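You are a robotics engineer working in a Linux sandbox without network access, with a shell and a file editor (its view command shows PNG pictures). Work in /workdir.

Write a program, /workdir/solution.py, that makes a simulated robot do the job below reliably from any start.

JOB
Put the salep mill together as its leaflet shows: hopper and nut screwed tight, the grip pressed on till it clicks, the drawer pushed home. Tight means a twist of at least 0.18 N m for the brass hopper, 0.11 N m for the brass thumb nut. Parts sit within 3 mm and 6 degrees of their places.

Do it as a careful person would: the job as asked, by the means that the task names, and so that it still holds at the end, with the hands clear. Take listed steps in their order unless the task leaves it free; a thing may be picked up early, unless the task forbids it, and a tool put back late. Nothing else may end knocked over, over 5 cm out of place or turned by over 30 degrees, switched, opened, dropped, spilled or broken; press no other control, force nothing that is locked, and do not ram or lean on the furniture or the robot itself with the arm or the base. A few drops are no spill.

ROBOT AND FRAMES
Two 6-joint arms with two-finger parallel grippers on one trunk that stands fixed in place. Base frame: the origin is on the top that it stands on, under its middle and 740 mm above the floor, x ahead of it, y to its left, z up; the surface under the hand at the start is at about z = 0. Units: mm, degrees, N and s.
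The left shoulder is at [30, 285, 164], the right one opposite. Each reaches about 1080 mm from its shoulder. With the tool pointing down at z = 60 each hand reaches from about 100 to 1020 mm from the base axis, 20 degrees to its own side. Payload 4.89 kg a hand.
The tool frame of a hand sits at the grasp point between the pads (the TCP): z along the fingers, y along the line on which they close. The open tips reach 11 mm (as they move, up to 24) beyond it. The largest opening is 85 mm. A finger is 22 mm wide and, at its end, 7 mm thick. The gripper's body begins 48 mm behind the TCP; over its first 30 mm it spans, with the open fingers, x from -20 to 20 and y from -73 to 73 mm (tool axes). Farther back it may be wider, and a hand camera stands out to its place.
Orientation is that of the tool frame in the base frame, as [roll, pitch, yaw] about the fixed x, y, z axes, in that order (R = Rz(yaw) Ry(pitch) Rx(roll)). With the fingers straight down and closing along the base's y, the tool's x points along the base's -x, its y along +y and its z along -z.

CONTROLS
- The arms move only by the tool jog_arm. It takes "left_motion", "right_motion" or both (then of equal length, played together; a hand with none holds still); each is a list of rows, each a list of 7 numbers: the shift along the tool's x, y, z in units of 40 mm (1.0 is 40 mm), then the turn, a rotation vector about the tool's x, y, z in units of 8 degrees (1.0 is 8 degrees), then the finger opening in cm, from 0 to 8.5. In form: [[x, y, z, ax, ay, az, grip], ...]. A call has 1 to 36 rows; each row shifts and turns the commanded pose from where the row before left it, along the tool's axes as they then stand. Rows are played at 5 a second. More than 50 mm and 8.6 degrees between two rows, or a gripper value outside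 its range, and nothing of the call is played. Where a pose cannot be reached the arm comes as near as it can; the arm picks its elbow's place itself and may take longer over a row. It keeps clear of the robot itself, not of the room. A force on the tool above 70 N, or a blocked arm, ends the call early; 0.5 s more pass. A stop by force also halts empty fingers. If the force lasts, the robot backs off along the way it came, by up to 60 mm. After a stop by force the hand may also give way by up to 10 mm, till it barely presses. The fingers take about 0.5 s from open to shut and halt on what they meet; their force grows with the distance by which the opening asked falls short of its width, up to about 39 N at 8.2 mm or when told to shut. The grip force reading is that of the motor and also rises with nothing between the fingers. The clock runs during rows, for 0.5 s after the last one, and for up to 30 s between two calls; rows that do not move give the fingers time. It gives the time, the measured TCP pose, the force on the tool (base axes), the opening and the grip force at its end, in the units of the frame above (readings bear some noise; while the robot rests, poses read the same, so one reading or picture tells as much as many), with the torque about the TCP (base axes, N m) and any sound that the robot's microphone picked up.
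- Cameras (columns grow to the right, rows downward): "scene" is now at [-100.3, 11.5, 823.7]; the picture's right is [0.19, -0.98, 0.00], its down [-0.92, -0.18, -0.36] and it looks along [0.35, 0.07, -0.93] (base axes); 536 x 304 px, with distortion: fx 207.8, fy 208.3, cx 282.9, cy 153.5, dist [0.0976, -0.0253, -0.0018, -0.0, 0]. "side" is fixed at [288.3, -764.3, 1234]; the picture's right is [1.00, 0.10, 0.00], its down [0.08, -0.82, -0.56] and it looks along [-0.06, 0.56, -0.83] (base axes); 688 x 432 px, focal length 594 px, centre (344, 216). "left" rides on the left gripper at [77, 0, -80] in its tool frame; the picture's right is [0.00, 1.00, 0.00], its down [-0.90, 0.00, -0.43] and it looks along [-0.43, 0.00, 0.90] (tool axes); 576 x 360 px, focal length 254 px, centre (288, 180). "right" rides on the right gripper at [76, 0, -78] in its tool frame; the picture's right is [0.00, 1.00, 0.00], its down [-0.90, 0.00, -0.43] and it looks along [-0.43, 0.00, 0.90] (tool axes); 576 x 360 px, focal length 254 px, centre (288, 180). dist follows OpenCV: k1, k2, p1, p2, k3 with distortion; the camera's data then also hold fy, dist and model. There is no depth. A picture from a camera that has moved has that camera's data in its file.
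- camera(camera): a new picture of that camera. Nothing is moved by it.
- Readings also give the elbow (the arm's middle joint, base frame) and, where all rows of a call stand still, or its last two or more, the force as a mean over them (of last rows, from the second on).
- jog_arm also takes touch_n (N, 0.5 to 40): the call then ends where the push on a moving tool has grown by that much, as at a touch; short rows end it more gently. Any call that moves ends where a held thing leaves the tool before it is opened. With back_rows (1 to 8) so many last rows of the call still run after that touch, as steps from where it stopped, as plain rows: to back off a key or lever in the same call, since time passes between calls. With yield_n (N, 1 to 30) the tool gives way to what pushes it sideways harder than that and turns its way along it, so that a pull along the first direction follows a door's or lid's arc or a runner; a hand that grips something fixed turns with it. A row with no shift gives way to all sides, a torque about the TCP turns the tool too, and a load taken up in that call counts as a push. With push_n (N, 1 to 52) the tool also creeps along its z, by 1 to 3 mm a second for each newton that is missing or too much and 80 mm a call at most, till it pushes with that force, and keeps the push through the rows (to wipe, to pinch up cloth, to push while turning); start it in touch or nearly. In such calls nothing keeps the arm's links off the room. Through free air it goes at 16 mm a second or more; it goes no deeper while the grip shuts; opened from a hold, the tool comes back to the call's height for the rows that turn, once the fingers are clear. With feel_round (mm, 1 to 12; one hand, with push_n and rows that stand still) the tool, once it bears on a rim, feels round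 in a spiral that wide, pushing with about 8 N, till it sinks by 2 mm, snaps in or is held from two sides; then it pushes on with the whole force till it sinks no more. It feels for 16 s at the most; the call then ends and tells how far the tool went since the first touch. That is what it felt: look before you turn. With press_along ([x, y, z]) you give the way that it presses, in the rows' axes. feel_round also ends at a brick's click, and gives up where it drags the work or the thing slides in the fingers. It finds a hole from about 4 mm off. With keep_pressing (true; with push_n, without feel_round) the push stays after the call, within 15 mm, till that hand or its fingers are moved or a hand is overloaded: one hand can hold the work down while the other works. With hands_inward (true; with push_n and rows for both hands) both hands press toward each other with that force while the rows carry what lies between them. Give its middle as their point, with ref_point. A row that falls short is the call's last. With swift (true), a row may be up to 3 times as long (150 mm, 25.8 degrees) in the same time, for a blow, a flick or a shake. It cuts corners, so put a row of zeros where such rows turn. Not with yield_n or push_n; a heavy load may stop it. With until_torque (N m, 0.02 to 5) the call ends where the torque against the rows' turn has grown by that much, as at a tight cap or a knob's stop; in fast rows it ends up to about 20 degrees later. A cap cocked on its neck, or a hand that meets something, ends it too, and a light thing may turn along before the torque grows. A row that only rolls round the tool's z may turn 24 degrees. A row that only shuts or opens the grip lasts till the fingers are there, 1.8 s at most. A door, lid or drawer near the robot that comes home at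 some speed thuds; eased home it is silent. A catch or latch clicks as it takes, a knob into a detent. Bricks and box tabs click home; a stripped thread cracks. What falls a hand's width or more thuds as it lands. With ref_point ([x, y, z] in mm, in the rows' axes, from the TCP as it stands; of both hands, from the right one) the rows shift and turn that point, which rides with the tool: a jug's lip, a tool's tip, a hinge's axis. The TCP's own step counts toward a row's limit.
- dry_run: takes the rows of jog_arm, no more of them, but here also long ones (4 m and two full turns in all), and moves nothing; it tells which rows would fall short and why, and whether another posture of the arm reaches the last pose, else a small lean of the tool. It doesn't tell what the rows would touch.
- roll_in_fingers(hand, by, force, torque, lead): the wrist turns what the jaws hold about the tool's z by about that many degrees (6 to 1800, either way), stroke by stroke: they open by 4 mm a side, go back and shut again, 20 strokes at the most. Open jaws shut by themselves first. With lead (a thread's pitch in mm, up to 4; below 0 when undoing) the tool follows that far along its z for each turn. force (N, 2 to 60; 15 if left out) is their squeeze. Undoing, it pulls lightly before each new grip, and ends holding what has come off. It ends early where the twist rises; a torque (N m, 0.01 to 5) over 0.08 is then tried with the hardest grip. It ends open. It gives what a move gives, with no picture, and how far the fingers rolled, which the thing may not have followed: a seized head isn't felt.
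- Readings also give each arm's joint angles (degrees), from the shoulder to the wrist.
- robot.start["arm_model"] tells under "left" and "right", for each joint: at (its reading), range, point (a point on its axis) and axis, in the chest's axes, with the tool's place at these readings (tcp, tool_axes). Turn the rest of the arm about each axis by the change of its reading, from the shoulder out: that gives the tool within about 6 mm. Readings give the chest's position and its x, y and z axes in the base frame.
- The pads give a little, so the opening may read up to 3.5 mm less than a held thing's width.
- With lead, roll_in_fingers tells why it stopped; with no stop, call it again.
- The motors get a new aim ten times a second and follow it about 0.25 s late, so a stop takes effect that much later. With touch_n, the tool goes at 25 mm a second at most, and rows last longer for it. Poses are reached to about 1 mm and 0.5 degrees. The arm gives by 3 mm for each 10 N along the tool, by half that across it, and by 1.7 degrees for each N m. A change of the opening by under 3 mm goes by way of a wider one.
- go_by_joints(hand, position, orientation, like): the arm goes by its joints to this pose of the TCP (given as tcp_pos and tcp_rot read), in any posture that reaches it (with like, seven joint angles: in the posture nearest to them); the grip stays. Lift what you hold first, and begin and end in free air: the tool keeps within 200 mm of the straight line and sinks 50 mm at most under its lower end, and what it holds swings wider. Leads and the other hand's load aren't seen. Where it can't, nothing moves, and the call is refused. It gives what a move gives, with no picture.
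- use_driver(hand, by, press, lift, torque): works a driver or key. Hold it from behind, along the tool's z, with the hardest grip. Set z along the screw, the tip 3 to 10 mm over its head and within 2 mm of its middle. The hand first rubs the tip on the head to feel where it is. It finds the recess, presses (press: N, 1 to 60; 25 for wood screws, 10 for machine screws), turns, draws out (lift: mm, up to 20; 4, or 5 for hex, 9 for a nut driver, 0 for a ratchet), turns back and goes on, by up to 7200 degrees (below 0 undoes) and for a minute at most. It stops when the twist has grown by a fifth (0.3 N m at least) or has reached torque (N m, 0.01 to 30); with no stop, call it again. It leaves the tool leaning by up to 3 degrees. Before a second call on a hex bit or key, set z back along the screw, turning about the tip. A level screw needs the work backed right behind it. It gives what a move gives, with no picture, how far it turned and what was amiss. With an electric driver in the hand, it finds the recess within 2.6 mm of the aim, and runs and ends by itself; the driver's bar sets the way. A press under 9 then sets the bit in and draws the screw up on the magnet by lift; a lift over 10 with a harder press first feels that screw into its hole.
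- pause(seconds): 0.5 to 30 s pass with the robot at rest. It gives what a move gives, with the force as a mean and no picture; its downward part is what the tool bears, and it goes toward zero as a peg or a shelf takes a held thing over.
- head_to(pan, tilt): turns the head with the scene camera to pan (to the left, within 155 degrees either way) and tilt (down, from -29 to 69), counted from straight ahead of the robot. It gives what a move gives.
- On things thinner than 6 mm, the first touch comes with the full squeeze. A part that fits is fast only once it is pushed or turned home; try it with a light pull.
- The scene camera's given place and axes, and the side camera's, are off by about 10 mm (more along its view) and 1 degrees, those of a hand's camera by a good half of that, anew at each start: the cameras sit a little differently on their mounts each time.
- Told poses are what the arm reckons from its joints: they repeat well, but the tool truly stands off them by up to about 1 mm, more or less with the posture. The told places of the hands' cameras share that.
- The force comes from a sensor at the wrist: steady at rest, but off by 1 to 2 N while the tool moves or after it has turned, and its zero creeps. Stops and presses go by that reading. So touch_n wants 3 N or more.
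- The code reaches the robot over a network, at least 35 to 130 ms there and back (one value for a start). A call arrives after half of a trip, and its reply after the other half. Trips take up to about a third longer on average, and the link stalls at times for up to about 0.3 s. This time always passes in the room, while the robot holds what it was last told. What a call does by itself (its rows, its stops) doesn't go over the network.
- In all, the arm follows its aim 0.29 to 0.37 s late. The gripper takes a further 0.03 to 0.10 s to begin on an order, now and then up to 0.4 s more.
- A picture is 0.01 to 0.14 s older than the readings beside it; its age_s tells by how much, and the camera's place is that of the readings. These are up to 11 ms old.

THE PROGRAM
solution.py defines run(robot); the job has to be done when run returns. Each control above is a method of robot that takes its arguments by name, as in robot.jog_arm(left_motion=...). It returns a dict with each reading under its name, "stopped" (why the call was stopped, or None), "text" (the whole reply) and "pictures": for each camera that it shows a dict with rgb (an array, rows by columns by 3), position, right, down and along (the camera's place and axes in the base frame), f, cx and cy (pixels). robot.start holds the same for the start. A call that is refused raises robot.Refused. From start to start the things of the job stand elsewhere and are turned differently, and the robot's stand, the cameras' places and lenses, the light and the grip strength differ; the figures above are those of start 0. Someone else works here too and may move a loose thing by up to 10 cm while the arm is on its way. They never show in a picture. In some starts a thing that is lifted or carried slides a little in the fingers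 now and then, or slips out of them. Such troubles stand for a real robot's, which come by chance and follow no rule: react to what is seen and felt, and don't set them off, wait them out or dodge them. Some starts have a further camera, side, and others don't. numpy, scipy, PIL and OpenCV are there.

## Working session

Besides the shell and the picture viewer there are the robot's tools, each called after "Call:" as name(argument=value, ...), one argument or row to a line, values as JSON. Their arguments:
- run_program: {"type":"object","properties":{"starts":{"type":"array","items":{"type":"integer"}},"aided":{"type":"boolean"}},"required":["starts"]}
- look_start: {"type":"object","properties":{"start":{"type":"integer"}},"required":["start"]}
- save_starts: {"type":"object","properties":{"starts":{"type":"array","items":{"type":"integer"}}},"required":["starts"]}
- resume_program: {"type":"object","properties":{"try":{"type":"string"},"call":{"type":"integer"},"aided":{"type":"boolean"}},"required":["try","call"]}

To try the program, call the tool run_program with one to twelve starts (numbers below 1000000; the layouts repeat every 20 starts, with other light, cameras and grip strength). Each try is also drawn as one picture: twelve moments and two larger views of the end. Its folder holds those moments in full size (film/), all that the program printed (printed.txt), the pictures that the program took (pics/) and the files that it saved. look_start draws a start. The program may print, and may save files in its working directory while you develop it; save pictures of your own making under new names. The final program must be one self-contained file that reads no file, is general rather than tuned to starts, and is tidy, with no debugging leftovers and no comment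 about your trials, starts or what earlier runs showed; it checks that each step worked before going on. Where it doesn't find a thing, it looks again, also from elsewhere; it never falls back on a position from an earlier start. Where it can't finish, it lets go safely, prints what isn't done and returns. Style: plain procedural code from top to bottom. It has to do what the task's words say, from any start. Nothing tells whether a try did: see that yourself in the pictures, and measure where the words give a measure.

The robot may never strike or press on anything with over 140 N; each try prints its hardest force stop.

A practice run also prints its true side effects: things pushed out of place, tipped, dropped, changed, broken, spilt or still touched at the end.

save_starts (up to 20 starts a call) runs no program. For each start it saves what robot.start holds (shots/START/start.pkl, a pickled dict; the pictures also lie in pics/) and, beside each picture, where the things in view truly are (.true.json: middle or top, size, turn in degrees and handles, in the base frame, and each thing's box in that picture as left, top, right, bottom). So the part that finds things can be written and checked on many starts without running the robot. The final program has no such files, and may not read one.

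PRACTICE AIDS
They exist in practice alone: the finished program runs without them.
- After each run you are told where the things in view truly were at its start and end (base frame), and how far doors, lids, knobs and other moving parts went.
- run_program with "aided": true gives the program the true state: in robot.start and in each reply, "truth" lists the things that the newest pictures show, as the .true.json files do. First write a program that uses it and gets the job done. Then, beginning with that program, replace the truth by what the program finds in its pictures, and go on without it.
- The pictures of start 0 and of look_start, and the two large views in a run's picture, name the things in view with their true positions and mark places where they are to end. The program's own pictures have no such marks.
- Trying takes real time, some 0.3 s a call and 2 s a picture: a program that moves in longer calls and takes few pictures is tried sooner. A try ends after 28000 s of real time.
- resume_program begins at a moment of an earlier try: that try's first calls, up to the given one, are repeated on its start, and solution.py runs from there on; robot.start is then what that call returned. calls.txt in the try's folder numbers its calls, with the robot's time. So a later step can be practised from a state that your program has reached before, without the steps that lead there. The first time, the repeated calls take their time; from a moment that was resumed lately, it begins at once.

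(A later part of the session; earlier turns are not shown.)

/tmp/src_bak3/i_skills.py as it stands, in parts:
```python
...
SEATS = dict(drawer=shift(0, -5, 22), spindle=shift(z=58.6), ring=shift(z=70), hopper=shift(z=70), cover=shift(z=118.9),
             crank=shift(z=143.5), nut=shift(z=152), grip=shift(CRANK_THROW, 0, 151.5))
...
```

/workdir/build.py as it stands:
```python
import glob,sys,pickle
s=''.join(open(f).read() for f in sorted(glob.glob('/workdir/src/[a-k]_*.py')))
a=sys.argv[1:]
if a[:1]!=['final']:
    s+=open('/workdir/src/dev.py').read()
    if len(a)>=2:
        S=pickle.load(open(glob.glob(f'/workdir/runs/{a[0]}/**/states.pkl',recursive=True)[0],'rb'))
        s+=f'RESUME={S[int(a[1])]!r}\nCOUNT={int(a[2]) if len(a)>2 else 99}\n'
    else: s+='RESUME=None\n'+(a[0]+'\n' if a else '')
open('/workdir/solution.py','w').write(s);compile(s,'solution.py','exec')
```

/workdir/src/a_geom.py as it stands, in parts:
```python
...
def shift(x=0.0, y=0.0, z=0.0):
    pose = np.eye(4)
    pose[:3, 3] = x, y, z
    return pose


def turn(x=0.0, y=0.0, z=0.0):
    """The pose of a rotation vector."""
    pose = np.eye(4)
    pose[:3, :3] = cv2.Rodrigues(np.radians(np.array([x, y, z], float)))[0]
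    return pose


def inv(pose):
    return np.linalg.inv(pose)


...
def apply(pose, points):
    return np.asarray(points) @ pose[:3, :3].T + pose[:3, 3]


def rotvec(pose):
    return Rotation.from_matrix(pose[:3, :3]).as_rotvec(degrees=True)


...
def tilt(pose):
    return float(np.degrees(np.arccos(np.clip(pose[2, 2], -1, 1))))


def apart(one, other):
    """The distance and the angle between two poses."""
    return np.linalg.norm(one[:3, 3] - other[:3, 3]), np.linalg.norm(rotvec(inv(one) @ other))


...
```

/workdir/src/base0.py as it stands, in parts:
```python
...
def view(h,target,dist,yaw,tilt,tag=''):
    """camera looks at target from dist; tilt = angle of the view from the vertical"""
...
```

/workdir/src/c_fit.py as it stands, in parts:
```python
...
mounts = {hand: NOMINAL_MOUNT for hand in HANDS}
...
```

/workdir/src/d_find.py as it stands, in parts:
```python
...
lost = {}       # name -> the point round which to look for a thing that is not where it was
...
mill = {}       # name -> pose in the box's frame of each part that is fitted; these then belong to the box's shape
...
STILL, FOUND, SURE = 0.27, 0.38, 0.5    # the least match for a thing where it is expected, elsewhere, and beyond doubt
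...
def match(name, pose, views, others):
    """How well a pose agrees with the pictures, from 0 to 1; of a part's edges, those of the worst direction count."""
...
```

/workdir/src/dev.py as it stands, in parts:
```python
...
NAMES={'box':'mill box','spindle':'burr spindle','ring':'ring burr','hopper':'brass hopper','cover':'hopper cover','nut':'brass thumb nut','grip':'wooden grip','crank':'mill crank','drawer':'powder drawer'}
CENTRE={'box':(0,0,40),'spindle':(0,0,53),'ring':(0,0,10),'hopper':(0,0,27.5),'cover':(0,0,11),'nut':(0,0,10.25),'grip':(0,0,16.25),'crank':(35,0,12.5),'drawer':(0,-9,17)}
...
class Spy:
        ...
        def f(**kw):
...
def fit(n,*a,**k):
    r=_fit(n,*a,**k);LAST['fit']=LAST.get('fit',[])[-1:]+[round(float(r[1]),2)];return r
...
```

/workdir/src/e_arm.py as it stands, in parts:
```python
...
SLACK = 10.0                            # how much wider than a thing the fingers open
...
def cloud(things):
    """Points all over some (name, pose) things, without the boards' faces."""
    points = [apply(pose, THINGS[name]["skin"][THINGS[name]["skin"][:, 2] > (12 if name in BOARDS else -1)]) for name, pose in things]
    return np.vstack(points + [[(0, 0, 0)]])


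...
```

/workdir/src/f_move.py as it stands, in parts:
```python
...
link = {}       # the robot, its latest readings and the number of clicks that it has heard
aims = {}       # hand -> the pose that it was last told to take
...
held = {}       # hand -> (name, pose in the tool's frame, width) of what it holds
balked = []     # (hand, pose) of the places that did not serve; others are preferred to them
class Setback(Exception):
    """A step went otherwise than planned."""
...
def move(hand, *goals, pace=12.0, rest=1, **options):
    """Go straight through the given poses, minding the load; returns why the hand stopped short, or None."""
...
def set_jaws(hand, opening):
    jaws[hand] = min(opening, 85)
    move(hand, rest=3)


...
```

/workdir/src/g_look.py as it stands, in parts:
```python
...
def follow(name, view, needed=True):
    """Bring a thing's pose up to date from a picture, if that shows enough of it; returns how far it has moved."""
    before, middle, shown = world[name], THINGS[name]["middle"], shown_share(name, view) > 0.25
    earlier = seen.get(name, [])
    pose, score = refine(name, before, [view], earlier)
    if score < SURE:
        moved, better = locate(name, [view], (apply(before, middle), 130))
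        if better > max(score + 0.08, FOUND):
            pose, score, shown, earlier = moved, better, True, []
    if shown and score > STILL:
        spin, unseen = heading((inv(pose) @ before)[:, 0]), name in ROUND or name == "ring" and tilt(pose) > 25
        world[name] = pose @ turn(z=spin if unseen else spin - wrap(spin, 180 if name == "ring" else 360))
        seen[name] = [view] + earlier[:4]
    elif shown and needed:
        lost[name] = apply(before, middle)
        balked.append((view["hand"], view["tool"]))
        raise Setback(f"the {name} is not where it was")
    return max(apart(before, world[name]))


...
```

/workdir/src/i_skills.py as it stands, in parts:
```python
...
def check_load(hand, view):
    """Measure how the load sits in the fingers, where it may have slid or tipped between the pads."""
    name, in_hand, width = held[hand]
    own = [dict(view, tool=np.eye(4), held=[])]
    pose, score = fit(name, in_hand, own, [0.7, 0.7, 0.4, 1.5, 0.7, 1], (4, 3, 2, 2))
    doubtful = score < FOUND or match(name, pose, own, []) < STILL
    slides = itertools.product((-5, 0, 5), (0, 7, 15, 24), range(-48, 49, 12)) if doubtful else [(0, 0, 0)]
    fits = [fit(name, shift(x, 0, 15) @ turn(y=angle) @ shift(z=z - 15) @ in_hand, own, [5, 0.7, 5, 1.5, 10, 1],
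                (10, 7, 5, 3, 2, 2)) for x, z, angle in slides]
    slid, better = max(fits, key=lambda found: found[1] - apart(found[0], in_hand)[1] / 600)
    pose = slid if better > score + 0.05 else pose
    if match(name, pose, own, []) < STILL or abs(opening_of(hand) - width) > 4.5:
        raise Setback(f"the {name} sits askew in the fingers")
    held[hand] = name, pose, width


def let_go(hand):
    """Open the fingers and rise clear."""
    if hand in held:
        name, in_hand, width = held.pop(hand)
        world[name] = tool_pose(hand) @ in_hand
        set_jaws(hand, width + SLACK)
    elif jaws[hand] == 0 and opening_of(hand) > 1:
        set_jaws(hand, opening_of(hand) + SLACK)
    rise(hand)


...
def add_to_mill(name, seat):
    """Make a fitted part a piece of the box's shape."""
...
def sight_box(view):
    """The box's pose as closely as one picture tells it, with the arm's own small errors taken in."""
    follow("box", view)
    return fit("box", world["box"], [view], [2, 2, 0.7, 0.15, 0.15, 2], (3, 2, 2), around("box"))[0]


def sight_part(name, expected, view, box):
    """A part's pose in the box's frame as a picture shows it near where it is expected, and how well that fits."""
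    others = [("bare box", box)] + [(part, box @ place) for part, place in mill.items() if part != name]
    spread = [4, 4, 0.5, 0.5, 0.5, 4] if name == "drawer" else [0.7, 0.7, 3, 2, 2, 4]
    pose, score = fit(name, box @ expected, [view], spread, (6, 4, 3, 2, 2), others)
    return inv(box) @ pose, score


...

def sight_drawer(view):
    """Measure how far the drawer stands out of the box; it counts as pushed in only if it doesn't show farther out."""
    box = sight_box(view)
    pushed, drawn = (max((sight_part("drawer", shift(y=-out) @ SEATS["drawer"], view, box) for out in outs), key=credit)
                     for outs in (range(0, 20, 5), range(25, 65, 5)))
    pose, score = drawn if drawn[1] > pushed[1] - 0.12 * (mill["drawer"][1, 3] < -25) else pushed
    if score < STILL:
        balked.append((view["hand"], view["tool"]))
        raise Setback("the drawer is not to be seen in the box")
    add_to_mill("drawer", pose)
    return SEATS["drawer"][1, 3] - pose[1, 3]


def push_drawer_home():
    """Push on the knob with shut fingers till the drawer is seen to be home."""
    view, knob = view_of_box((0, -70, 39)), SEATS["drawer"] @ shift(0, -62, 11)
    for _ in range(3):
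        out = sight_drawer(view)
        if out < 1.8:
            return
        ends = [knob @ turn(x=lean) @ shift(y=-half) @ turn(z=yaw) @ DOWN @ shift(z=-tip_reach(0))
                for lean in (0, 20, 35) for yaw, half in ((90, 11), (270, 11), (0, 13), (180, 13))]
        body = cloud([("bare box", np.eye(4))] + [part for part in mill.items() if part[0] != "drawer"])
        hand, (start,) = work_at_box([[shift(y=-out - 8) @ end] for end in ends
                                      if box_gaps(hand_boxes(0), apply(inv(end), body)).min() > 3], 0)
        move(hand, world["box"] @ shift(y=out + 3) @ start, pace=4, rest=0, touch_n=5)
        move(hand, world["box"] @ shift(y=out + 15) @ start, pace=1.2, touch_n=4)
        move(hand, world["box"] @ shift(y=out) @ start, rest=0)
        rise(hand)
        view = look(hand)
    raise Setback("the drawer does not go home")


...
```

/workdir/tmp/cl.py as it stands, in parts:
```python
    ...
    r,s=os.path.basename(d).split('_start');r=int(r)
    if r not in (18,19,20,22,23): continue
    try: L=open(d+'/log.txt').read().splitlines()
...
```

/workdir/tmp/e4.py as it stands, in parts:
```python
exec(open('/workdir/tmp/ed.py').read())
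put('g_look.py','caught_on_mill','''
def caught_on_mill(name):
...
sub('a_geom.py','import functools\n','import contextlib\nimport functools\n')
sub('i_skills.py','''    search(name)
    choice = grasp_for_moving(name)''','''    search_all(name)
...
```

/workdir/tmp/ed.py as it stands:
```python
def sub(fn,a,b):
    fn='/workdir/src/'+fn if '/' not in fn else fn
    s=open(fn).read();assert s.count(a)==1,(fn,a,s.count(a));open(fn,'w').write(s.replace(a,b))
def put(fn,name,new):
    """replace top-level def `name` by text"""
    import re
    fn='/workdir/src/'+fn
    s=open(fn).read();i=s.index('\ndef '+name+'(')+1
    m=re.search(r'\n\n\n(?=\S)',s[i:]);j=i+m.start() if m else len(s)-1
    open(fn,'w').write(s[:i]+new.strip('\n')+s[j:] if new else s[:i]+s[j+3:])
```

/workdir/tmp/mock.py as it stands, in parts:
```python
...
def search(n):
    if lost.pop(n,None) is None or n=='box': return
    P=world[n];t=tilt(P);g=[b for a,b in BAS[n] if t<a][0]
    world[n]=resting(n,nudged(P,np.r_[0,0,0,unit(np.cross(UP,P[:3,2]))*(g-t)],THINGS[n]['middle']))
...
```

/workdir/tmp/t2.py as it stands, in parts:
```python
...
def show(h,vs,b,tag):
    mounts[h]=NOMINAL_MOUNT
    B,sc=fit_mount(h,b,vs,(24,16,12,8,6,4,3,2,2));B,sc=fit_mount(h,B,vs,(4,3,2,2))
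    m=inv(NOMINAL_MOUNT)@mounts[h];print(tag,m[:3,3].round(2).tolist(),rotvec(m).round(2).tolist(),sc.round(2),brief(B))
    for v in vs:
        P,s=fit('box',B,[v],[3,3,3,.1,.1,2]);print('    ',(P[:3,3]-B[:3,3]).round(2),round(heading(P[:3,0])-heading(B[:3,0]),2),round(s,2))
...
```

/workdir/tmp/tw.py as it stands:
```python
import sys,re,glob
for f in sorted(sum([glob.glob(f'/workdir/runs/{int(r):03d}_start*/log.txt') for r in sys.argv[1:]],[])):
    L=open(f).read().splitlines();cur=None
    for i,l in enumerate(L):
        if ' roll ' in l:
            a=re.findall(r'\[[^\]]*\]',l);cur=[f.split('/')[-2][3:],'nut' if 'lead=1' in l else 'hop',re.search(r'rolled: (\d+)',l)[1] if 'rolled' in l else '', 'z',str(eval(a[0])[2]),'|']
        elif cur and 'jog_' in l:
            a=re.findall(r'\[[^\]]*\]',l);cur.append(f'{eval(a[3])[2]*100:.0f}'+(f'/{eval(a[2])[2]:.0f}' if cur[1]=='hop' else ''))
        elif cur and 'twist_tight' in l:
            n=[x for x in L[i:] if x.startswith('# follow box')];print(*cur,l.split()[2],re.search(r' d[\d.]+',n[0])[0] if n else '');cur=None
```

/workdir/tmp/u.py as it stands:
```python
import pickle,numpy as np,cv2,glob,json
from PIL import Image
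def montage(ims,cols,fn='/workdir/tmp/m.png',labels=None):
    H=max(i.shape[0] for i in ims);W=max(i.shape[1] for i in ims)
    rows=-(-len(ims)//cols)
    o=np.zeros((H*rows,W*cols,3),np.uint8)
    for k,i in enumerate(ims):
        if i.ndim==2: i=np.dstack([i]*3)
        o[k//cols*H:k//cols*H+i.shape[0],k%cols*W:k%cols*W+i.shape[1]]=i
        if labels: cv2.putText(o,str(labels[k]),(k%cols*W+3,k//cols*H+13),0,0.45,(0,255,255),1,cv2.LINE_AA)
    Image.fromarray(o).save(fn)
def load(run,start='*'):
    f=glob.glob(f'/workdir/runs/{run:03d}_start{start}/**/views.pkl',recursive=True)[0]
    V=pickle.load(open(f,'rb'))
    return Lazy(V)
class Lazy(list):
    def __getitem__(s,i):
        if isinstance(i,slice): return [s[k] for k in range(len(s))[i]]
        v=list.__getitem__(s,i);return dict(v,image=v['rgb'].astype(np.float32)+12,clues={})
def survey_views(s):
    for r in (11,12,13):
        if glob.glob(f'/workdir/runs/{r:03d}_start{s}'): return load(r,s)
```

```bash
cd /workdir; export OMP_NUM_THREADS=1 OPENBLAS_NUM_THREADS=1; python - <<'E'
exec(open('tmp/ed.py').read())
put('i_skills.py','sight_drawer','''
def sight_drawer(view):
    """Measure how far the drawer stands out of the box."""
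    box = sight_box(view)
    pushed, drawn = (max((sight_part("drawer", shift(y=-out) @ SEATS["drawer"], view, box) for out in outs), key=credit)
                     for outs in (range(0, 25, 5), range(25, 65, 5)))
    pose, score = max(pushed, drawn, key=lambda found: match("drawer", box @ found[0], [view], rest_of_mill("drawer", box)))
    if score < STILL:
        balked.append((view["hand"], view["tool"]))
        raise Setback("the drawer is not to be seen in the box")
    add_to_mill("drawer", pose)
    return SEATS["drawer"][1, 3] - pose[1, 3]
''')
put('i_skills.py','sight_part','''
def rest_of_mill(name, box):
    return [("bare box", box)] + [(part, box @ place) for part, place in mill.items() if part != name]


def sight_part(name, expected, view, box):
    """A part's pose in the box's frame as a picture shows it near where it is expected, and how well that fits."""
    spread = [4, 4, 0.5, 0.5, 0.5, 4] if name == "drawer" else [0.7, 0.7, 3, 2, 2, 4]
    pose, score = fit(name, box @ expected, [view], spread, (6, 4, 3, 2, 2), rest_of_mill(name, box))
    return inv(box) @ pose, score
''')
sub('i_skills.py','''cloud([("bare box", np.eye(4))] + [part for part in mill.items() if part[0] != "drawer"])''','''cloud(rest_of_mill("drawer", np.eye(4)))''')
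sub('i_skills.py','''    slides = itertools.product((-5, 0, 5), (0, 7, 15, 24), range(-48, 49, 12)) if doubtful else [(0, 0, 0)]
''','''    slides = [(0, 0, angle) for angle in (-3, 0, 3)]
    if score < FOUND or match(name, pose, own, []) < STILL:
        slides += itertools.product((-4, 0, 4), (0, 3, 7), range(-12, 13, 3))
        slides += itertools.product((-4, 0, 4), (0, 15, 24), range(-48, 49, 8))
''')
sub('i_skills.py','''    doubtful = score < FOUND or match(name, pose, own, []) < STILL
''','')
sub('i_skills.py','''        set_jaws(hand, width + SLACK)
    elif''','''        set_jaws(hand, width + SLACK)
        if abs(aims[hand][2, 1]) > 0.4:
            move(hand, aims[hand] @ shift(z=-20), pace=5)
    elif''')
sub('i_skills.py','''"""Open the fingers and rise clear."""''','''"""Open the fingers, draw them out if one of them lies under the load, and rise clear."""''')
sub('g_look.py','''    if shown and score > STILL:
        spin,''','''    if name == "box" and score > STILL and apart(before, pose)[0] > 12:
        lost[name] = apply(pose, middle)
        raise Setback("the box has moved")
    if shown and score > STILL:
        spin,''')
E
sed -i 's/(18,19,20,22,23)/(20,22,23,24)/' tmp/cl.py; python tmp/cl.py 2>&1 | grep -v "^23 138 [4-6]" | cut -c1-80
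cat > tmp/cl3.py <<'E'
exec(open('/workdir/tmp/show.py').read())
V=load(24,'144')
for i in (40,41,42,44):
    v=V[i];mounts.update(v['mounts']);n,b=v['held'][0];own=[dict(v,tool=np.eye(4),held=[])];h=v['hand']
    held[h]=(n,b,v['opening']);link['readings']={h+'_opening':v['opening']};check_load(h,v);p=held.pop(h)[1];print(i,rotvec(p@inv(b)).round(1),round(tilt(v['tool']@p),1),v['truth'][NAMES[n]]['tilt'],end=' | ')
    F=sorted((fit(n,shift(0,0,15)@turn(x,a,z)@shift(z=-15)@b,own,[5,1,5,5,10,5],(10,7,5,3,2,2)) for x in(-3,0,3) for a in (-3,0,3) for z in (-2,0,2)),key=lambda f:-f[1])
    print([(rotvec(q@inv(b)).round(1).tolist(),round(tilt(v['tool']@q),1),round(float(x),2)) for q,x in F[:3]])
E
python tmp/cl3.py
```

```text
20 62 28 spindle was askew ok [ 0.  2. -0.] e 2.9 tilt 2 0
.23 125 150 nut  ok [ 0. -5. -0.] e 5.9 tilt 5 89
23 138 32 drawer was askew ok [-1. 33. -0.] e 5.1 tilt 34 27
23 138 34 drawer was askew ok [-0. 30. -0.] e 1.9 tilt 31 31
23 138 35 drawer was askew ok [-0. 30. -0.] e 2.0 tilt 30 31
23 138 37 drawer was askew ok [-0. 30. -0.] e 1.8 tilt 30 31
23 138 39 drawer was askew ok [-0. 30.  0.] e 2.3 tilt 30 30
23 139 27 spindle  ok [  0. -33.  -0.] e 18.7 tilt 33 1
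23 139 28 spindle  ok [ -1. -10.   0.] e 5.4 tilt 9 11
..24 146 42 drawer was askew ok [-1. -4.  0.] e 1.3 tilt 4 4
24 146 44 drawer was askew ok [-1. -4.  0.] e 1.2 tilt 4 4
24 146 45 drawer was askew ok [-1. -4.  0.] e 1.5 tilt 4 4
.
40 [-0.4  1.8 -0. ] 10.3 9 | [([-0.4, 1.8, -0.0], 10.4, 0.54), ([-0.4, 1.8, -0.1], 10.4, 0.54), ([-0.4, 1.8, -0.1], 10.4, 0.54)]
41 [ 0.4 -0.1  0. ] 0.3 3 | [([2.9, 0.5, 3.0], 4.2, 0.57), ([2.9, 0.4, 3.0], 4.1, 0.57), ([2.9, 0.5, 3.0], 4.2, 0.57)]
42 [0.  0.1 0. ] 0.1 3 | [([2.4, 0.3, 2.9], 3.8, 0.58), ([2.4, 0.8, 2.9], 3.9, 0.58), ([2.4, 2.5, 2.7], 4.5, 0.58)]
44 [-0.2  0.1  0. ] 0.2 3 | [([2.4, 0.6, 2.4], 3.3, 0.56), ([-0.1, 0.2, 0.1], 0.1, 0.56), ([-0.2, -0.1, 0.0], 0.3, 0.56)]
```

```bash
cd /workdir; export OMP_NUM_THREADS=1 OPENBLAS_NUM_THREADS=1; cat > tmp/cl4.py <<'E'
exec(open('/workdir/tmp/show.py').read())
import re
N=0
for d in sorted(glob.glob('/workdir/runs/02[2-4]*'))[int(sys.argv[1])::2]:
    r,s=os.path.basename(d).split('_start');r=int(r)
    try: V=load(r,s)
    except Exception: continue
    for l in open(d+'/log.txt'):
        m=re.search(r'view (\d+)',l)
        if m: last=int(m[1])
        m=re.match(r'# load (\w+) (\[.*?\]) (\[.*?\]) (\[.*?\])',l)
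        if not m or (r,s)==(23,'138'): continue
        v=V[last];mounts.update(v['mounts']);h=v['hand'];n,b=v['held'][0];held[h]=(n,b,v['opening']);link['readings']={h+'_opening':v['opening']};N+=1
        try: check_load(h,v);ok='ok'
        except Setback: ok='ASKEW'
        p=held.pop(h)[1];t=v['truth'][NAMES[n]];P=v['tool']@p;e=np.linalg.norm(apply(P,CENTRE[n])-t['centre'])
        if ok!='ok' or np.abs(rotvec(p@inv(b))-eval(m[4])).max()>1.2 or np.abs((p-b)[:3,3]-eval(m[3])).max()>1.2: print(r,s,last,n,ok,'old',m[3],m[4],'new',(p-b)[:3,3].round(1),rotvec(p@inv(b)).round(1),'e',round(e,1),'tilt',round(tilt(P)),t['tilt'])
print(N)
E
(timeout 500 python tmp/cl4.py 0 > tmp/o0.txt 2>&1 &  timeout 500 python tmp/cl4.py 1 > tmp/o1.txt 2>&1; wait); cat tmp/o0.txt tmp/o1.txt; python tmp/mock.py 18 | cut -c1-200
```

```text
23 135 65 ring ok old [0.1, -0.1, -0.0] [-0.4, -0.1, -0.1] new [-1.1 -0.3 -0.3] [ 0.  -3.5 -0.3] e 0.9 tilt 4 0
24 144 40 drawer ok old [0.6, 0.2, 0.0] [-0.3, 0.6, 0.1] new [0.2 0.  1.4] [-0.4  1.8 -0. ] e 1.0 tilt 10 9
257
22 130 31 drawer ok old [-0.4, -0.2, 0.4] [-0.1, -1.1, -0.2] new [-1.5  0.6  3. ] [-1.6 -4.9  0.1] e 1.1 tilt 5 5
23 125 150 nut ok old [-2.6, 0.1, 0.1] [0.1, 8.6, -0.0] new [-3.2  0.1  0.8] [ 0.  -5.1 -0. ] e 5.9 tilt 5 89
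23 136 109 grip ok old [0.3, 0.1, 0.1] [-0.0, -0.2, 0.0] new [-0.1  0.1  0.2] [-0.1 -2.9  0.1] e 1.0 tilt 90 90
23 139 27 spindle ok old [15.6, -0.5, 6.5] [0.6, 11.7, 0.0] new [-46.3  -0.1  11.1] [  0.2 -32.8  -0. ] e 18.7 tilt 33 1
23 139 28 spindle ok old [-12.6, 0.6, 14.0] [-0.4, -10.8, 0.0] new [-15.5   0.8  22.9] [-0.7 -9.6  0.1] e 5.4 tilt 9 11
23 139 50 ring ok old [-0.3, 0.1, 0.1] [0.2, -0.0, 0.2] new [-1.  -0.   1.7] [0.3 0.6 0.1] e 1.0 tilt 15 20
23 139 51 ring ok old [0.2, 0.3, 0.1] [0.0, -0.1, 0.0] new [-0.7  0.1  1.1] [ 0.  -2.2 -0.2] e 2.0 tilt 2 5
23 139 118 nut ok old [0.7, 0.2, -1.4] [-0.1, -1.3, 0.0] new [ 1.2  0.2 -1.6] [0.1 1.2 0. ] e 0.9 tilt 4 2
24 138 22 spindle ok old [0.1, -0.8, -0.0] [0.5, 0.0, -0.2] new [-1.  -0.9  1. ] [ 0.6 -2.2 -0.2] e 1.1 tilt 2 0
24 146 42 drawer ok old [0.0, 0.0, 0.0] [0.0, -0.0, -0.0] new [-0.7  0.4  2.7] [-1.  -3.8  0.1] e 1.3 tilt 4 4
24 146 44 drawer ok old [0.0, 0.0, 0.0] [0.0, -0.0, -0.0] new [-0.7  0.4  2.7] [-0.9 -3.8  0.1] e 1.2 tilt 4 4
24 146 45 drawer ok old [0.0, 0.0, 0.0] [0.0, -0.0, -0.0] new [-0.7  0.4  2.6] [-0.9 -3.8  0.1] e 1.5 tilt 4 4
292
18: box l0 dra l12 spi l0 (7s) rin l25 (12s) hop l0 (10s) cov l0 (10s) cra l0 nut r0 (4s) gri r0 (4s) The mill is put together.    sim 331s cpu 65s armgap 28  [18. 16.]
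```

```bash
cd /workdir; export OMP_NUM_THREADS=1 OPENBLAS_NUM_THREADS=1; python - <<'E'
exec(open('tmp/ed.py').read())
sub('i_skills.py','''for angle in (-3, 0, 3)]''','''for angle in ((-3, 0, 3) if name == "drawer" else (0,))]''')
E
python build.py final; cp -r src /tmp/src_bak7; wc solution.py; grep -nE "truth|pickle|open\(|say\(|TODO|debug|runs/" solution.py; python - <<'E'
import ast,re,builtins
s=open('/workdir/solution.py').read();t=ast.parse(s)
names=[n.name for n in t.body if isinstance(n,(ast.FunctionDef,ast.ClassDef))]+[x.id for n in t.body if isinstance(n,ast.Assign) for g in n.targets for x in ast.walk(g) if isinstance(x,ast.Name)]+[(a.asname or a.name) for n in t.body if isinstance(n,(ast.Import,ast.ImportFrom)) for a in n.names]
print('unused',[n for n in names if len(re.findall(r'\b'+n+r'\b',s))<2]);print('longest line',max(map(len,s.splitlines())))
for f in t.body:
    if isinstance(f,ast.FunctionDef):
        loc={x.id for x in ast.walk(f) if isinstance(x,ast.Name) and isinstance(x.ctx,ast.Store)}|{x.arg for x in ast.walk(f) if isinstance(x,ast.arg)}|{x.name for x in ast.walk(f) if isinstance(x,(ast.FunctionDef,ast.ExceptHandler))}
        used={x.id for x in ast.walk(f) if isinstance(x,ast.Name) and isinstance(x.ctx,ast.Load)}
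        u=used-loc-set(names)-set(dir(builtins));v=loc-used-{f.name,'_',None}
        if u or v: print(f.name,'undefined',u,'unused',v)
E
grep -n -A22 "^def check_load" solution.py
```

```text
 1900 12633 96557 solution.py
unused ['run']
longest line 138
arm_links undefined set() unused {'pitch'}
1420:def check_load(hand, view):
1421-    """Measure how the load sits in the fingers, where it may have slid or tipped between the pads."""
1422-    name, in_hand, width = held[hand]
1423-    own = [dict(view, tool=np.eye(4), held=[])]
1424-    pose, score = fit(name, in_hand, own, [0.7, 0.7, 0.4, 1.5, 0.7, 1], (4, 3, 2, 2))
1425-    slides = [(0, 0, angle) for angle in ((-3, 0, 3) if name == "drawer" else (0,))]
1426-    if score < FOUND or match(name, pose, own, []) < STILL:
1427-        slides += itertools.product((-4, 0, 4), (0, 3, 7), range(-12, 13, 3))
1428-        slides += itertools.product((-4, 0, 4), (0, 15, 24), range(-48, 49, 8))
1429-    fits = [fit(name, shift(x, 0, 15) @ turn(y=angle) @ shift(z=z - 15) @ in_hand, own, [5, 0.7, 5, 1.5, 10, 1],
1430-                (10, 7, 5, 3, 2, 2)) for x, z, angle in slides]
1431-    slid, better = max(fits, key=lambda found: found[1] - apart(found[0], in_hand)[1] / 600)
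1432-    pose = slid if better > score + 0.05 else pose
1433-    if match(name, pose, own, []) < STILL or abs(opening_of(hand) - width) > 4.5:
1434-        raise Setback(f"the {name} sits askew in the fingers")
1435-    held[hand] = name, pose, width
1436-
1437-
1438-def let_go(hand):
1439-    """Open the fingers, draw them out if one of them lies under the load, and rise clear."""
1440-    if hand in held:
1441-        name, in_hand, width = held.pop(hand)
1442-        world[name] = tool_pose(hand) @ in_hand
```

Call:
run_program(
  starts=[200,222,243,264,288,309],
)

```text
start 200: the program ran to its end; ended at 1041 s after 352 calls; force stops 0; side effects: none; picture: runs/025_start200/film.png
truly, at the start (base frame, mm): mill box middle [289.0, -66.0, 40.0], turned -98.0 degrees; powder drawer middle [182.0, 231.0, 26.0], turned 117.0 degrees; burr spindle middle [172.0, 145.0, 53.0], turned -95.0 degrees; ring burr middle [346.0, 95.0, 20.0], turned -86.0 degrees; hopper cover middle [132.0, -241.0, 11.0], turned 105.0 degrees; mill crank middle [148.0, -26.0, 13.0], turned 29.0 degrees; brass hopper middle [296.0, 282.0, 33.0], turned 73.0 degrees; brass thumb nut middle [437.0, -54.0, 10.0], turned -148.0 degrees; wooden grip middle [394.0, -310.0, 26.0], turned -18.0 degrees; mill leaflet middle [575.0, -49.0, 133.0], turned -90.0 degrees; burr board middle [328.0, 158.0, 16.0], turned -90.0 degrees; crank board middle [296.0, -315.0, 16.0], turned -96.0 degrees
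truly, at the end (base frame, mm): mill box middle [286.0, -68.0, 40.0], turned -100.0 degrees; powder drawer middle [272.0, -66.0, 39.0], turned -100.0 degrees; burr spindle middle [286.0, -69.0, 112.0], turned -168.0 degrees; ring burr middle [286.0, -68.0, 80.0], turned -99.0 degrees; hopper cover middle [286.0, -68.0, 130.0], turned 5.0 degrees; mill crank middle [280.0, -105.0, 155.0], turned -99.0 degrees; brass hopper middle [286.0, -68.0, 98.0], turned -84.0 degrees; brass thumb nut middle [286.0, -69.0, 163.0], turned 5.0 degrees; wooden grip middle [275.0, -141.0, 168.0], turned 18.0 degrees; crank board middle [296.0, -315.0, 16.0], turned -96.0 degrees
Setback: the crank has turned.
The mill is put together.

start 222: the program ran to its end; ended at 880 s after 315 calls; force stops 0; side effects: none; picture: runs/025_start222/film.png
truly, at the start (base frame, mm): mill box middle [229.0, -7.0, 40.0], turned -32.0 degrees; powder drawer middle [339.0, 303.0, 27.0], turned 66.0 degrees; burr spindle middle [224.0, 248.0, 53.0], turned 66.0 degrees; ring burr middle [538.0, 270.0, 10.0], turned 103.0 degrees; hopper cover middle [417.0, -158.0, 21.0], turned 145.0 degrees; mill crank middle [386.0, -56.0, 13.0], turned -112.0 degrees; brass hopper middle [298.0, 188.0, 38.0], turned 47.0 degrees; brass thumb nut middle [222.0, -214.0, 10.0], turned -6.0 degrees; wooden grip middle [363.0, 64.0, 16.0], turned -174.0 degrees; mill leaflet middle [628.0, -20.0, 133.0], turned -91.0 degrees; crank board middle [370.0, -226.0, 16.0], turned -88.0 degrees; burr board middle [376.0, 210.0, 16.0], turned -91.0 degrees
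truly, at the end (base frame, mm): mill box middle [228.0, -7.0, 40.0], turned -36.0 degrees; powder drawer middle [220.0, -19.0, 39.0], turned -36.0 degrees; burr spindle middle [229.0, -7.0, 112.0], turned 75.0 degrees; ring burr middle [229.0, -7.0, 80.0], turned -36.0 degrees; hopper cover middle [229.0, -7.0, 130.0], turned 170.0 degrees; mill crank middle [258.0, -29.0, 155.0], turned -36.0 degrees; brass hopper middle [228.0, -7.0, 98.0], turned -10.0 degrees; brass thumb nut middle [229.0, -8.0, 163.0], turned 53.0 degrees; wooden grip middle [287.0, -50.0, 168.0], turned 149.0 degrees
The mill is put together.

start 243: the program ran to its end; ended at 921 s after 311 calls; force stops 0; side effects: none; picture: runs/025_start243/film.png
truly, at the start (base frame, mm): mill box middle [260.0, 28.0, 40.0], turned -176.0 degrees; powder drawer middle [167.0, 264.0, 27.0], turned 48.0 degrees; burr spindle middle [197.0, 367.0, 63.0], turned -36.0 degrees; ring burr middle [415.0, 94.0, 10.0], turned 34.0 degrees; hopper cover middle [394.0, -94.0, 21.0], turned -105.0 degrees; mill crank middle [235.0, -84.0, 23.0], turned 174.0 degrees; brass hopper middle [346.0, 428.0, 28.0], turned -109.0 degrees; brass thumb nut middle [315.0, -296.0, 10.0], turned -148.0 degrees; wooden grip middle [412.0, -8.0, 16.0], turned 119.0 degrees; mill leaflet middle [578.0, 50.0, 133.0], turned -92.0 degrees; crank board middle [328.0, -172.0, 16.0], turned -90.0 degrees; burr board middle [299.0, 301.0, 16.0], turned -100.0 degrees
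truly, at the end (base frame, mm): mill box middle [259.0, 28.0, 40.0], turned -174.0 degrees; powder drawer middle [257.0, 42.0, 39.0], turned -174.0 degrees; burr spindle middle [259.0, 28.0, 112.0], turned -3.0 degrees; hopper cover middle [259.0, 28.0, 130.0], turned -40.0 degrees; mill crank middle [224.0, 24.0, 155.0], turned -173.0 degrees; brass hopper middle [259.0, 28.0, 98.0], turned -161.0 degrees; brass thumb nut middle [259.0, 28.0, 163.0], turned -119.0 degrees; wooden grip middle [188.0, 19.0, 169.0], turned 108.0 degrees; burr board middle [299.0, 301.0, 16.0], turned -100.0 degrees
Setback: the ring has moved.
The mill is put together.

start 264: the program ran to its end; ended at 933 s after 332 calls; force stops 0; side effects: none; picture: runs/025_start264/film.png
truly, at the start (base frame, mm): mill box middle [178.0, -4.0, 40.0], turned 110.0 degrees; powder drawer middle [192.0, 330.0, 28.0], turned 2.0 degrees; burr spindle middle [283.0, 147.0, 63.0], turned 1.0 degrees; ring burr middle [170.0, 202.0, 20.0], turned 25.0 degrees; hopper cover middle [123.0, -155.0, 16.0], turned 65.0 degrees; mill crank middle [245.0, -140.0, 23.0], turned -155.0 degrees; brass hopper middle [362.0, 21.0, 28.0], turned 170.0 degrees; brass thumb nut middle [119.0, -240.0, 10.0], turned -127.0 degrees; wooden grip middle [374.0, -164.0, 26.0], turned -88.0 degrees; mill leaflet middle [533.0, -45.0, 133.0], turned -91.0 degrees; burr board middle [233.0, 234.0, 16.0], turned -85.0 degrees; crank board middle [278.0, -222.0, 16.0], turned -90.0 degrees
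truly, at the end (base frame, mm): mill box middle [176.0, -5.0, 40.0], turned 116.0 degrees; powder drawer middle [189.0, 1.0, 39.0], turned 116.0 degrees; burr spindle middle [176.0, -6.0, 112.0], turned 168.0 degrees; ring burr middle [176.0, -6.0, 80.0], turned 115.0 degrees; hopper cover middle [176.0, -5.0, 130.0], turned 98.0 degrees; mill crank middle [160.0, 26.0, 155.0], turned 117.0 degrees; brass hopper middle [176.0, -5.0, 98.0], turned 101.0 degrees; brass thumb nut middle [176.0, -5.0, 163.0], turned -33.0 degrees; wooden grip middle [144.0, 59.0, 169.0], turned -18.0 degrees
Setback: the nut did not go home in its seat.
Setback: the box or a thing near it has moved.
The mill is put together.

start 288: the program ran to its end; ended at 873 s after 334 calls; force stops 0; side effects: none; picture: runs/025_start288/film.png
truly, at the start (base frame, mm): mill box middle [317.0, 52.0, 40.0], turned -76.0 degrees; powder drawer middle [202.0, 231.0, 22.0], turned -67.0 degrees; burr spindle middle [427.0, 312.0, 63.0], turned 68.0 degrees; ring burr middle [352.0, 295.0, 20.0], turned 175.0 degrees; hopper cover middle [531.0, -282.0, 11.0], turned -55.0 degrees; mill crank middle [273.0, -191.0, 23.0], turned 18.0 degrees; brass hopper middle [370.0, 220.0, 38.0], turned -105.0 degrees; brass thumb nut middle [474.0, 3.0, 10.0], turned -154.0 degrees; wooden grip middle [411.0, -288.0, 26.0], turned 168.0 degrees; mill leaflet middle [625.0, 26.0, 133.0], turned -89.0 degrees; burr board middle [378.0, 258.0, 16.0], turned -90.0 degrees; crank board middle [364.0, -218.0, 16.0], turned -93.0 degrees
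truly, at the end (base frame, mm): mill box middle [316.0, 53.0, 40.0], turned -80.0 degrees; powder drawer middle [302.0, 51.0, 39.0], turned -80.0 degrees; burr spindle middle [316.0, 53.0, 112.0], turned -89.0 degrees; ring burr middle [316.0, 52.0, 80.0], turned 103.0 degrees; hopper cover middle [316.0, 52.0, 130.0], turned -30.0 degrees; mill crank middle [322.0, 17.0, 155.0], turned -80.0 degrees; brass hopper middle [316.0, 53.0, 98.0], turned -150.0 degrees; brass thumb nut middle [316.0, 52.0, 163.0], turned -6.0 degrees; wooden grip middle [329.0, -19.0, 168.0], turned -113.0 degrees; burr board middle [378.0, 258.0, 16.0], turned -90.0 degrees
Setback: the crank is not where it was.
The mill is put together.

start 309: the program ran to its end; ended at 1392 s after 458 calls; force stops 0; side effects: none; picture: runs/025_start309/film.png
truly, at the start (base frame, mm): mill box middle [230.0, 10.0, 40.0], turned 9.0 degrees; powder drawer middle [363.0, 321.0, 25.0], turned -178.0 degrees; burr spindle middle [398.0, 215.0, 63.0], turned 68.0 degrees; ring burr middle [280.0, 335.0, 10.0], turned 175.0 degrees; hopper cover middle [376.0, -136.0, 21.0], turned -121.0 degrees; mill crank middle [270.0, -255.0, 23.0], turned 44.0 degrees; brass hopper middle [387.0, 4.0, 28.0], turned 62.0 degrees; brass thumb nut middle [477.0, 13.0, 10.0], turned -85.0 degrees; wooden grip middle [448.0, -306.0, 16.0], turned 116.0 degrees; mill leaflet middle [625.0, -19.0, 133.0], turned -89.0 degrees; burr board middle [378.0, 208.0, 16.0], turned -90.0 degrees; crank board middle [361.0, -195.0, 16.0], turned -89.0 degrees
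truly, at the end (base frame, mm): mill box middle [228.0, 10.0, 40.0], turned 8.0 degrees; powder drawer middle [230.0, -4.0, 39.0], turned 8.0 degrees; burr spindle middle [228.0, 10.0, 112.0], turned -2.0 degrees; ring burr middle [228.0, 10.0, 80.0], turned -172.0 degrees; hopper cover middle [228.0, 10.0, 130.0], turned -116.0 degrees; mill crank middle [264.0, 15.0, 155.0], turned 7.0 degrees; brass hopper middle [228.0, 10.0, 98.0], turned 4.0 degrees; brass thumb nut middle [229.0, 10.0, 163.0], turned 67.0 degrees; wooden grip middle [301.0, 19.0, 168.0], turned -179.0 degrees
Setback: the cover slipped out of the fingers.
The mill is put together.
```

View /workdir/runs/025_start264/film.png

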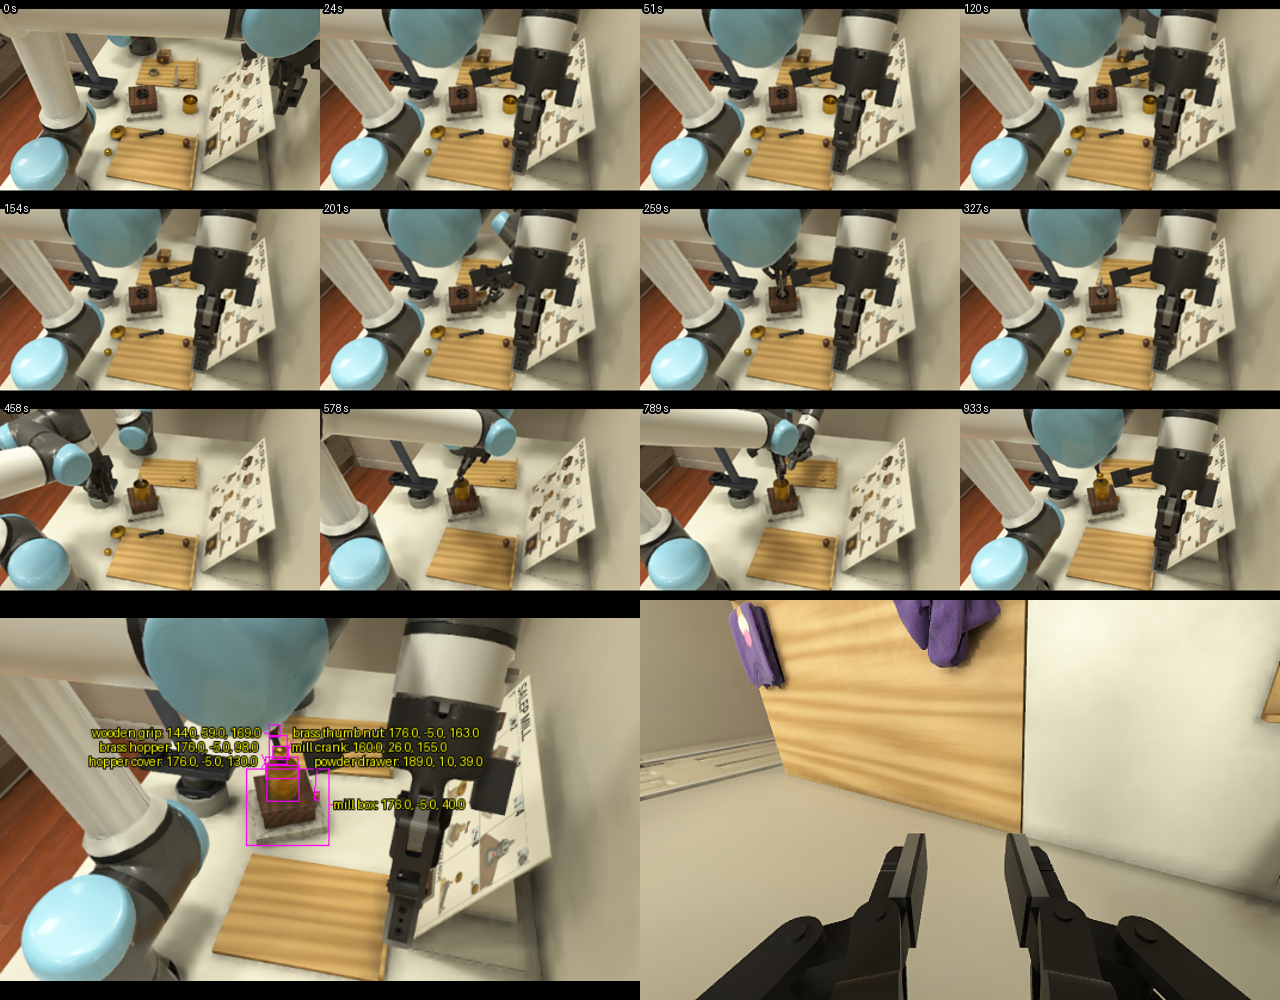

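```bash
cd /workdir; ls runs/025_start264; sed -n '225,232p' runs/025_start264/calls.txt | cut -c1-220; grep -n "roll_in" runs/025_*/calls.txt | cut -c1-200; cat tmp/strip.py; python tmp/tw.py 24 22 2>&1 | cut -c1-150 | head -40
```

```text
calls.txt
film
film.png
pics
printed.txt
solution.py
225 553.3 s jog_arm
226 553.4 s camera
227 555.4 s jog_arm
228 555.5 s camera
229 557.1 s jog_arm
230 558.9 s jog_arm
231 560.7 s jog_arm
232 577.7 s jog_arm
runs/025_start200/calls.txt:186:186 588.6 s roll_in_fingers
runs/025_start200/calls.txt:275:275 800.0 s roll_in_fingers
runs/025_start200/calls.txt:277:277 854.9 s roll_in_fingers
runs/025_start200/calls.txt:279:279 908.7 s roll_in_fingers
runs/025_start222/calls.txt:153:153 423.1 s roll_in_fingers
runs/025_start222/calls.txt:249:249 647.1 s roll_in_fingers
runs/025_start222/calls.txt:251:251 703.1 s roll_in_fingers
runs/025_start222/calls.txt:253:253 757.5 s roll_in_fingers
runs/025_start243/calls.txt:152:152 463.5 s roll_in_fingers
runs/025_start243/calls.txt:241:241 687.5 s roll_in_fingers
runs/025_start243/calls.txt:243:243 744.7 s roll_in_fingers
runs/025_start243/calls.txt:245:245 800.5 s roll_in_fingers
runs/025_start264/calls.txt:160:160 424.2 s roll_in_fingers
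runs/025_start264/calls.txt:259:259 676.9 s roll_in_fingers
runs/025_start264/calls.txt:261:261 736.2 s roll_in_fingers
runs/025_start264/calls.txt:263:263 789.2 s roll_in_fingers
runs/025_start288/calls.txt:135:135 337.9 s roll_in_fingers
runs/025_start288/calls.txt:256:256 622.3 s roll_in_fingers
runs/025_start288/calls.txt:258:258 677.7 s roll_in_fingers
runs/025_start288/calls.txt:260:260 729.6 s roll_in_fingers
runs/025_start309/calls.txt:211:211 721.7 s roll_in_fingers
runs/025_start309/calls.txt:375:375 1124.3 s roll_in_fingers
runs/025_start309/calls.txt:377:377 1179.5 s roll_in_fingers
runs/025_start309/calls.txt:379:379 1233.0 s roll_in_fingers
# strip.py run/start first last [cols] [width]
import sys;sys.path.insert(0,'/workdir/tmp')
from u import *
r,s=sys.argv[1].split('/');F=sorted(glob.glob(f'/workdir/runs/{int(r):03d}_start{s}/pics/*.png'))[4:]
idx=eval(sys.argv[2]);cols=int(sys.argv[3]);w=1440//cols
F=[F[i] for i in idx]
montage([cv2.resize(np.array(Image.open(f).convert('RGB')),(w,w*5//8),interpolation=cv2.INTER_AREA) for f in F],cols,labels=[f'{i} '+f.split('/')[-1][:5] for i,f in zip(idx,F)])
_start120 hop 704 z 122.6 | -2/-0 -1/0 0/12 12/14 38/16 30/15 31/17 25/0 2/3 True  d7.5
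_start120 nut 767 z 181.0 | 0 0 0 1 1 5 12 15 18 23 26 24 1 True  d0.6
_start128 hop 708 z 121.7 | -4/0 -9/-0 10/14 14/15 13/16 23/13 30/17 33/18 -6/0 -3/0 True  d0.6
_start128 nut 678 z 179.1 | 0 1 0 10 13 19 15 17 13 18 20 20 3 True  d0.6
_start130 hop 704 z 121.4 | -1/-0 3/1 14/12 18/16 24/16 22/14 36/17 7/13 37/16 36/5 1/3 True  d0.7
_start130 nut 578 z 179.6 | 1 1 0 5 18 15 19 16 19 19 14 5 True  d0.3
_start131 hop 705 z 122.2 | -2/-0 3/6 0/16 8/19 10/17 13/16 19/16 22/18 23/16 33/16 28/16 35/18 3/-1 -1/-1 True  d5.9
_start131 nut 793 z 181.4 | 1 0 0 2 15 18 32 33 30 0 True  d0.3
_start134 hop 706 z 121.2 | -3/0 -1/-0 5/13 10/13 12/16 17/17 26/18 6/14 28/16 36/19 11/1 -1/1 True  d0.5
_start134 nut 785 z 181.4 | -1 2 1 2 6 14 14 14 15 16 20 16 8 2 True  d0.7
_start137 hop 707 z 120.6 | -1/-0 -14/0 3/13 26/14 50/17 50/18 31/-0 0/1 True  d0.7
_start137 nut 521 z 181.7 | 0 -2 -1 -1 2 4 12 10 11 15 13 15 12 14 13 21 26 22 -3 True  d0.9
_start125 hop 724 z 124.0 | 0/-0 -11/-0 -5/15 17/16 23/16 4/15 1/17 -5/15 -8/16 21/13 25/13 31/13 32/17 39/17 22/1 2/-0 True  d2.5
_start125 nut 585 z 180.3 | 0 0 1 3 16 19 19 12 5 True  d0.8
_start138 hop 705 z 121.9 | -2/-1 1/0 5/17 28/16 25/16 30/18 36/18 37/4 -1/-0 True  d2.5
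_start138 nut 774 z 181.3 | 2 2 1 15 15 16 15 17 23 23 21 2 True  d0.3
_start144 hop 717 z 121.9 | 2/0 2/4 -2/13 -3/12 1/13 30/16 28/15 26/14 27/16 23/14 11/15 9/15 6/15 4/15 18/13 37/14 44/18 21/12 28/12 19/1 -1/2 True  
_start144 nut 651 z 180.3 | 0 2 2 -3 13 12 13 14 7 11 6 -2 -5 4 11 9 10 15 11 12 12 12 7 22 17 11 8 9 -11 False  d0.7
_start144 nut 21 z 182.2 | -1 -1 0 18 15 20 10 -1 True  d0.7
_start146 hop 703 z 121.2 | 1/-0 4/3 -11/16 35/13 33/15 33/16 18/4 1/0 True  d4.6
_start146 nut 508 z 181.6 | 1 0 0 -1 10 8 18 18 15 17 19 22 20 9 4 True  d0.4
_start151 hop 704 z 122.3 | -4/-1 -9/-1 -14/13 -7/13 -3/13 17/15 23/17 14/17 14/14 13/17 24/19 50/19 60/19 54/4 0/0 True  d1.2
_start151 nut 812 z 179.3 | 2 2 2 9 15 15 17 19 15 17 18 20 19 14 16 18 29 30 29 2 True  d0.3
_start153 hop 703 z 121.3 | -2/0 9/3 5/16 42/16 29/15 41/16 6/-0 1/0 True  d3.3
_start153 nut 673 z 181.5 | -1 -2 -2 3 14 20 12 14 14 12 14 15 18 25 18 -3 True  d0.4
```

```bash
cd /workdir; md5sum solution.py; wc -l solution.py; ls runs | tail -8
```

```text
8402aed6b94b3060efc7976dbc125037  solution.py
1900 solution.py
024_start151
024_start153
025_start200
025_start222
025_start243
025_start264
025_start288
025_start309
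```

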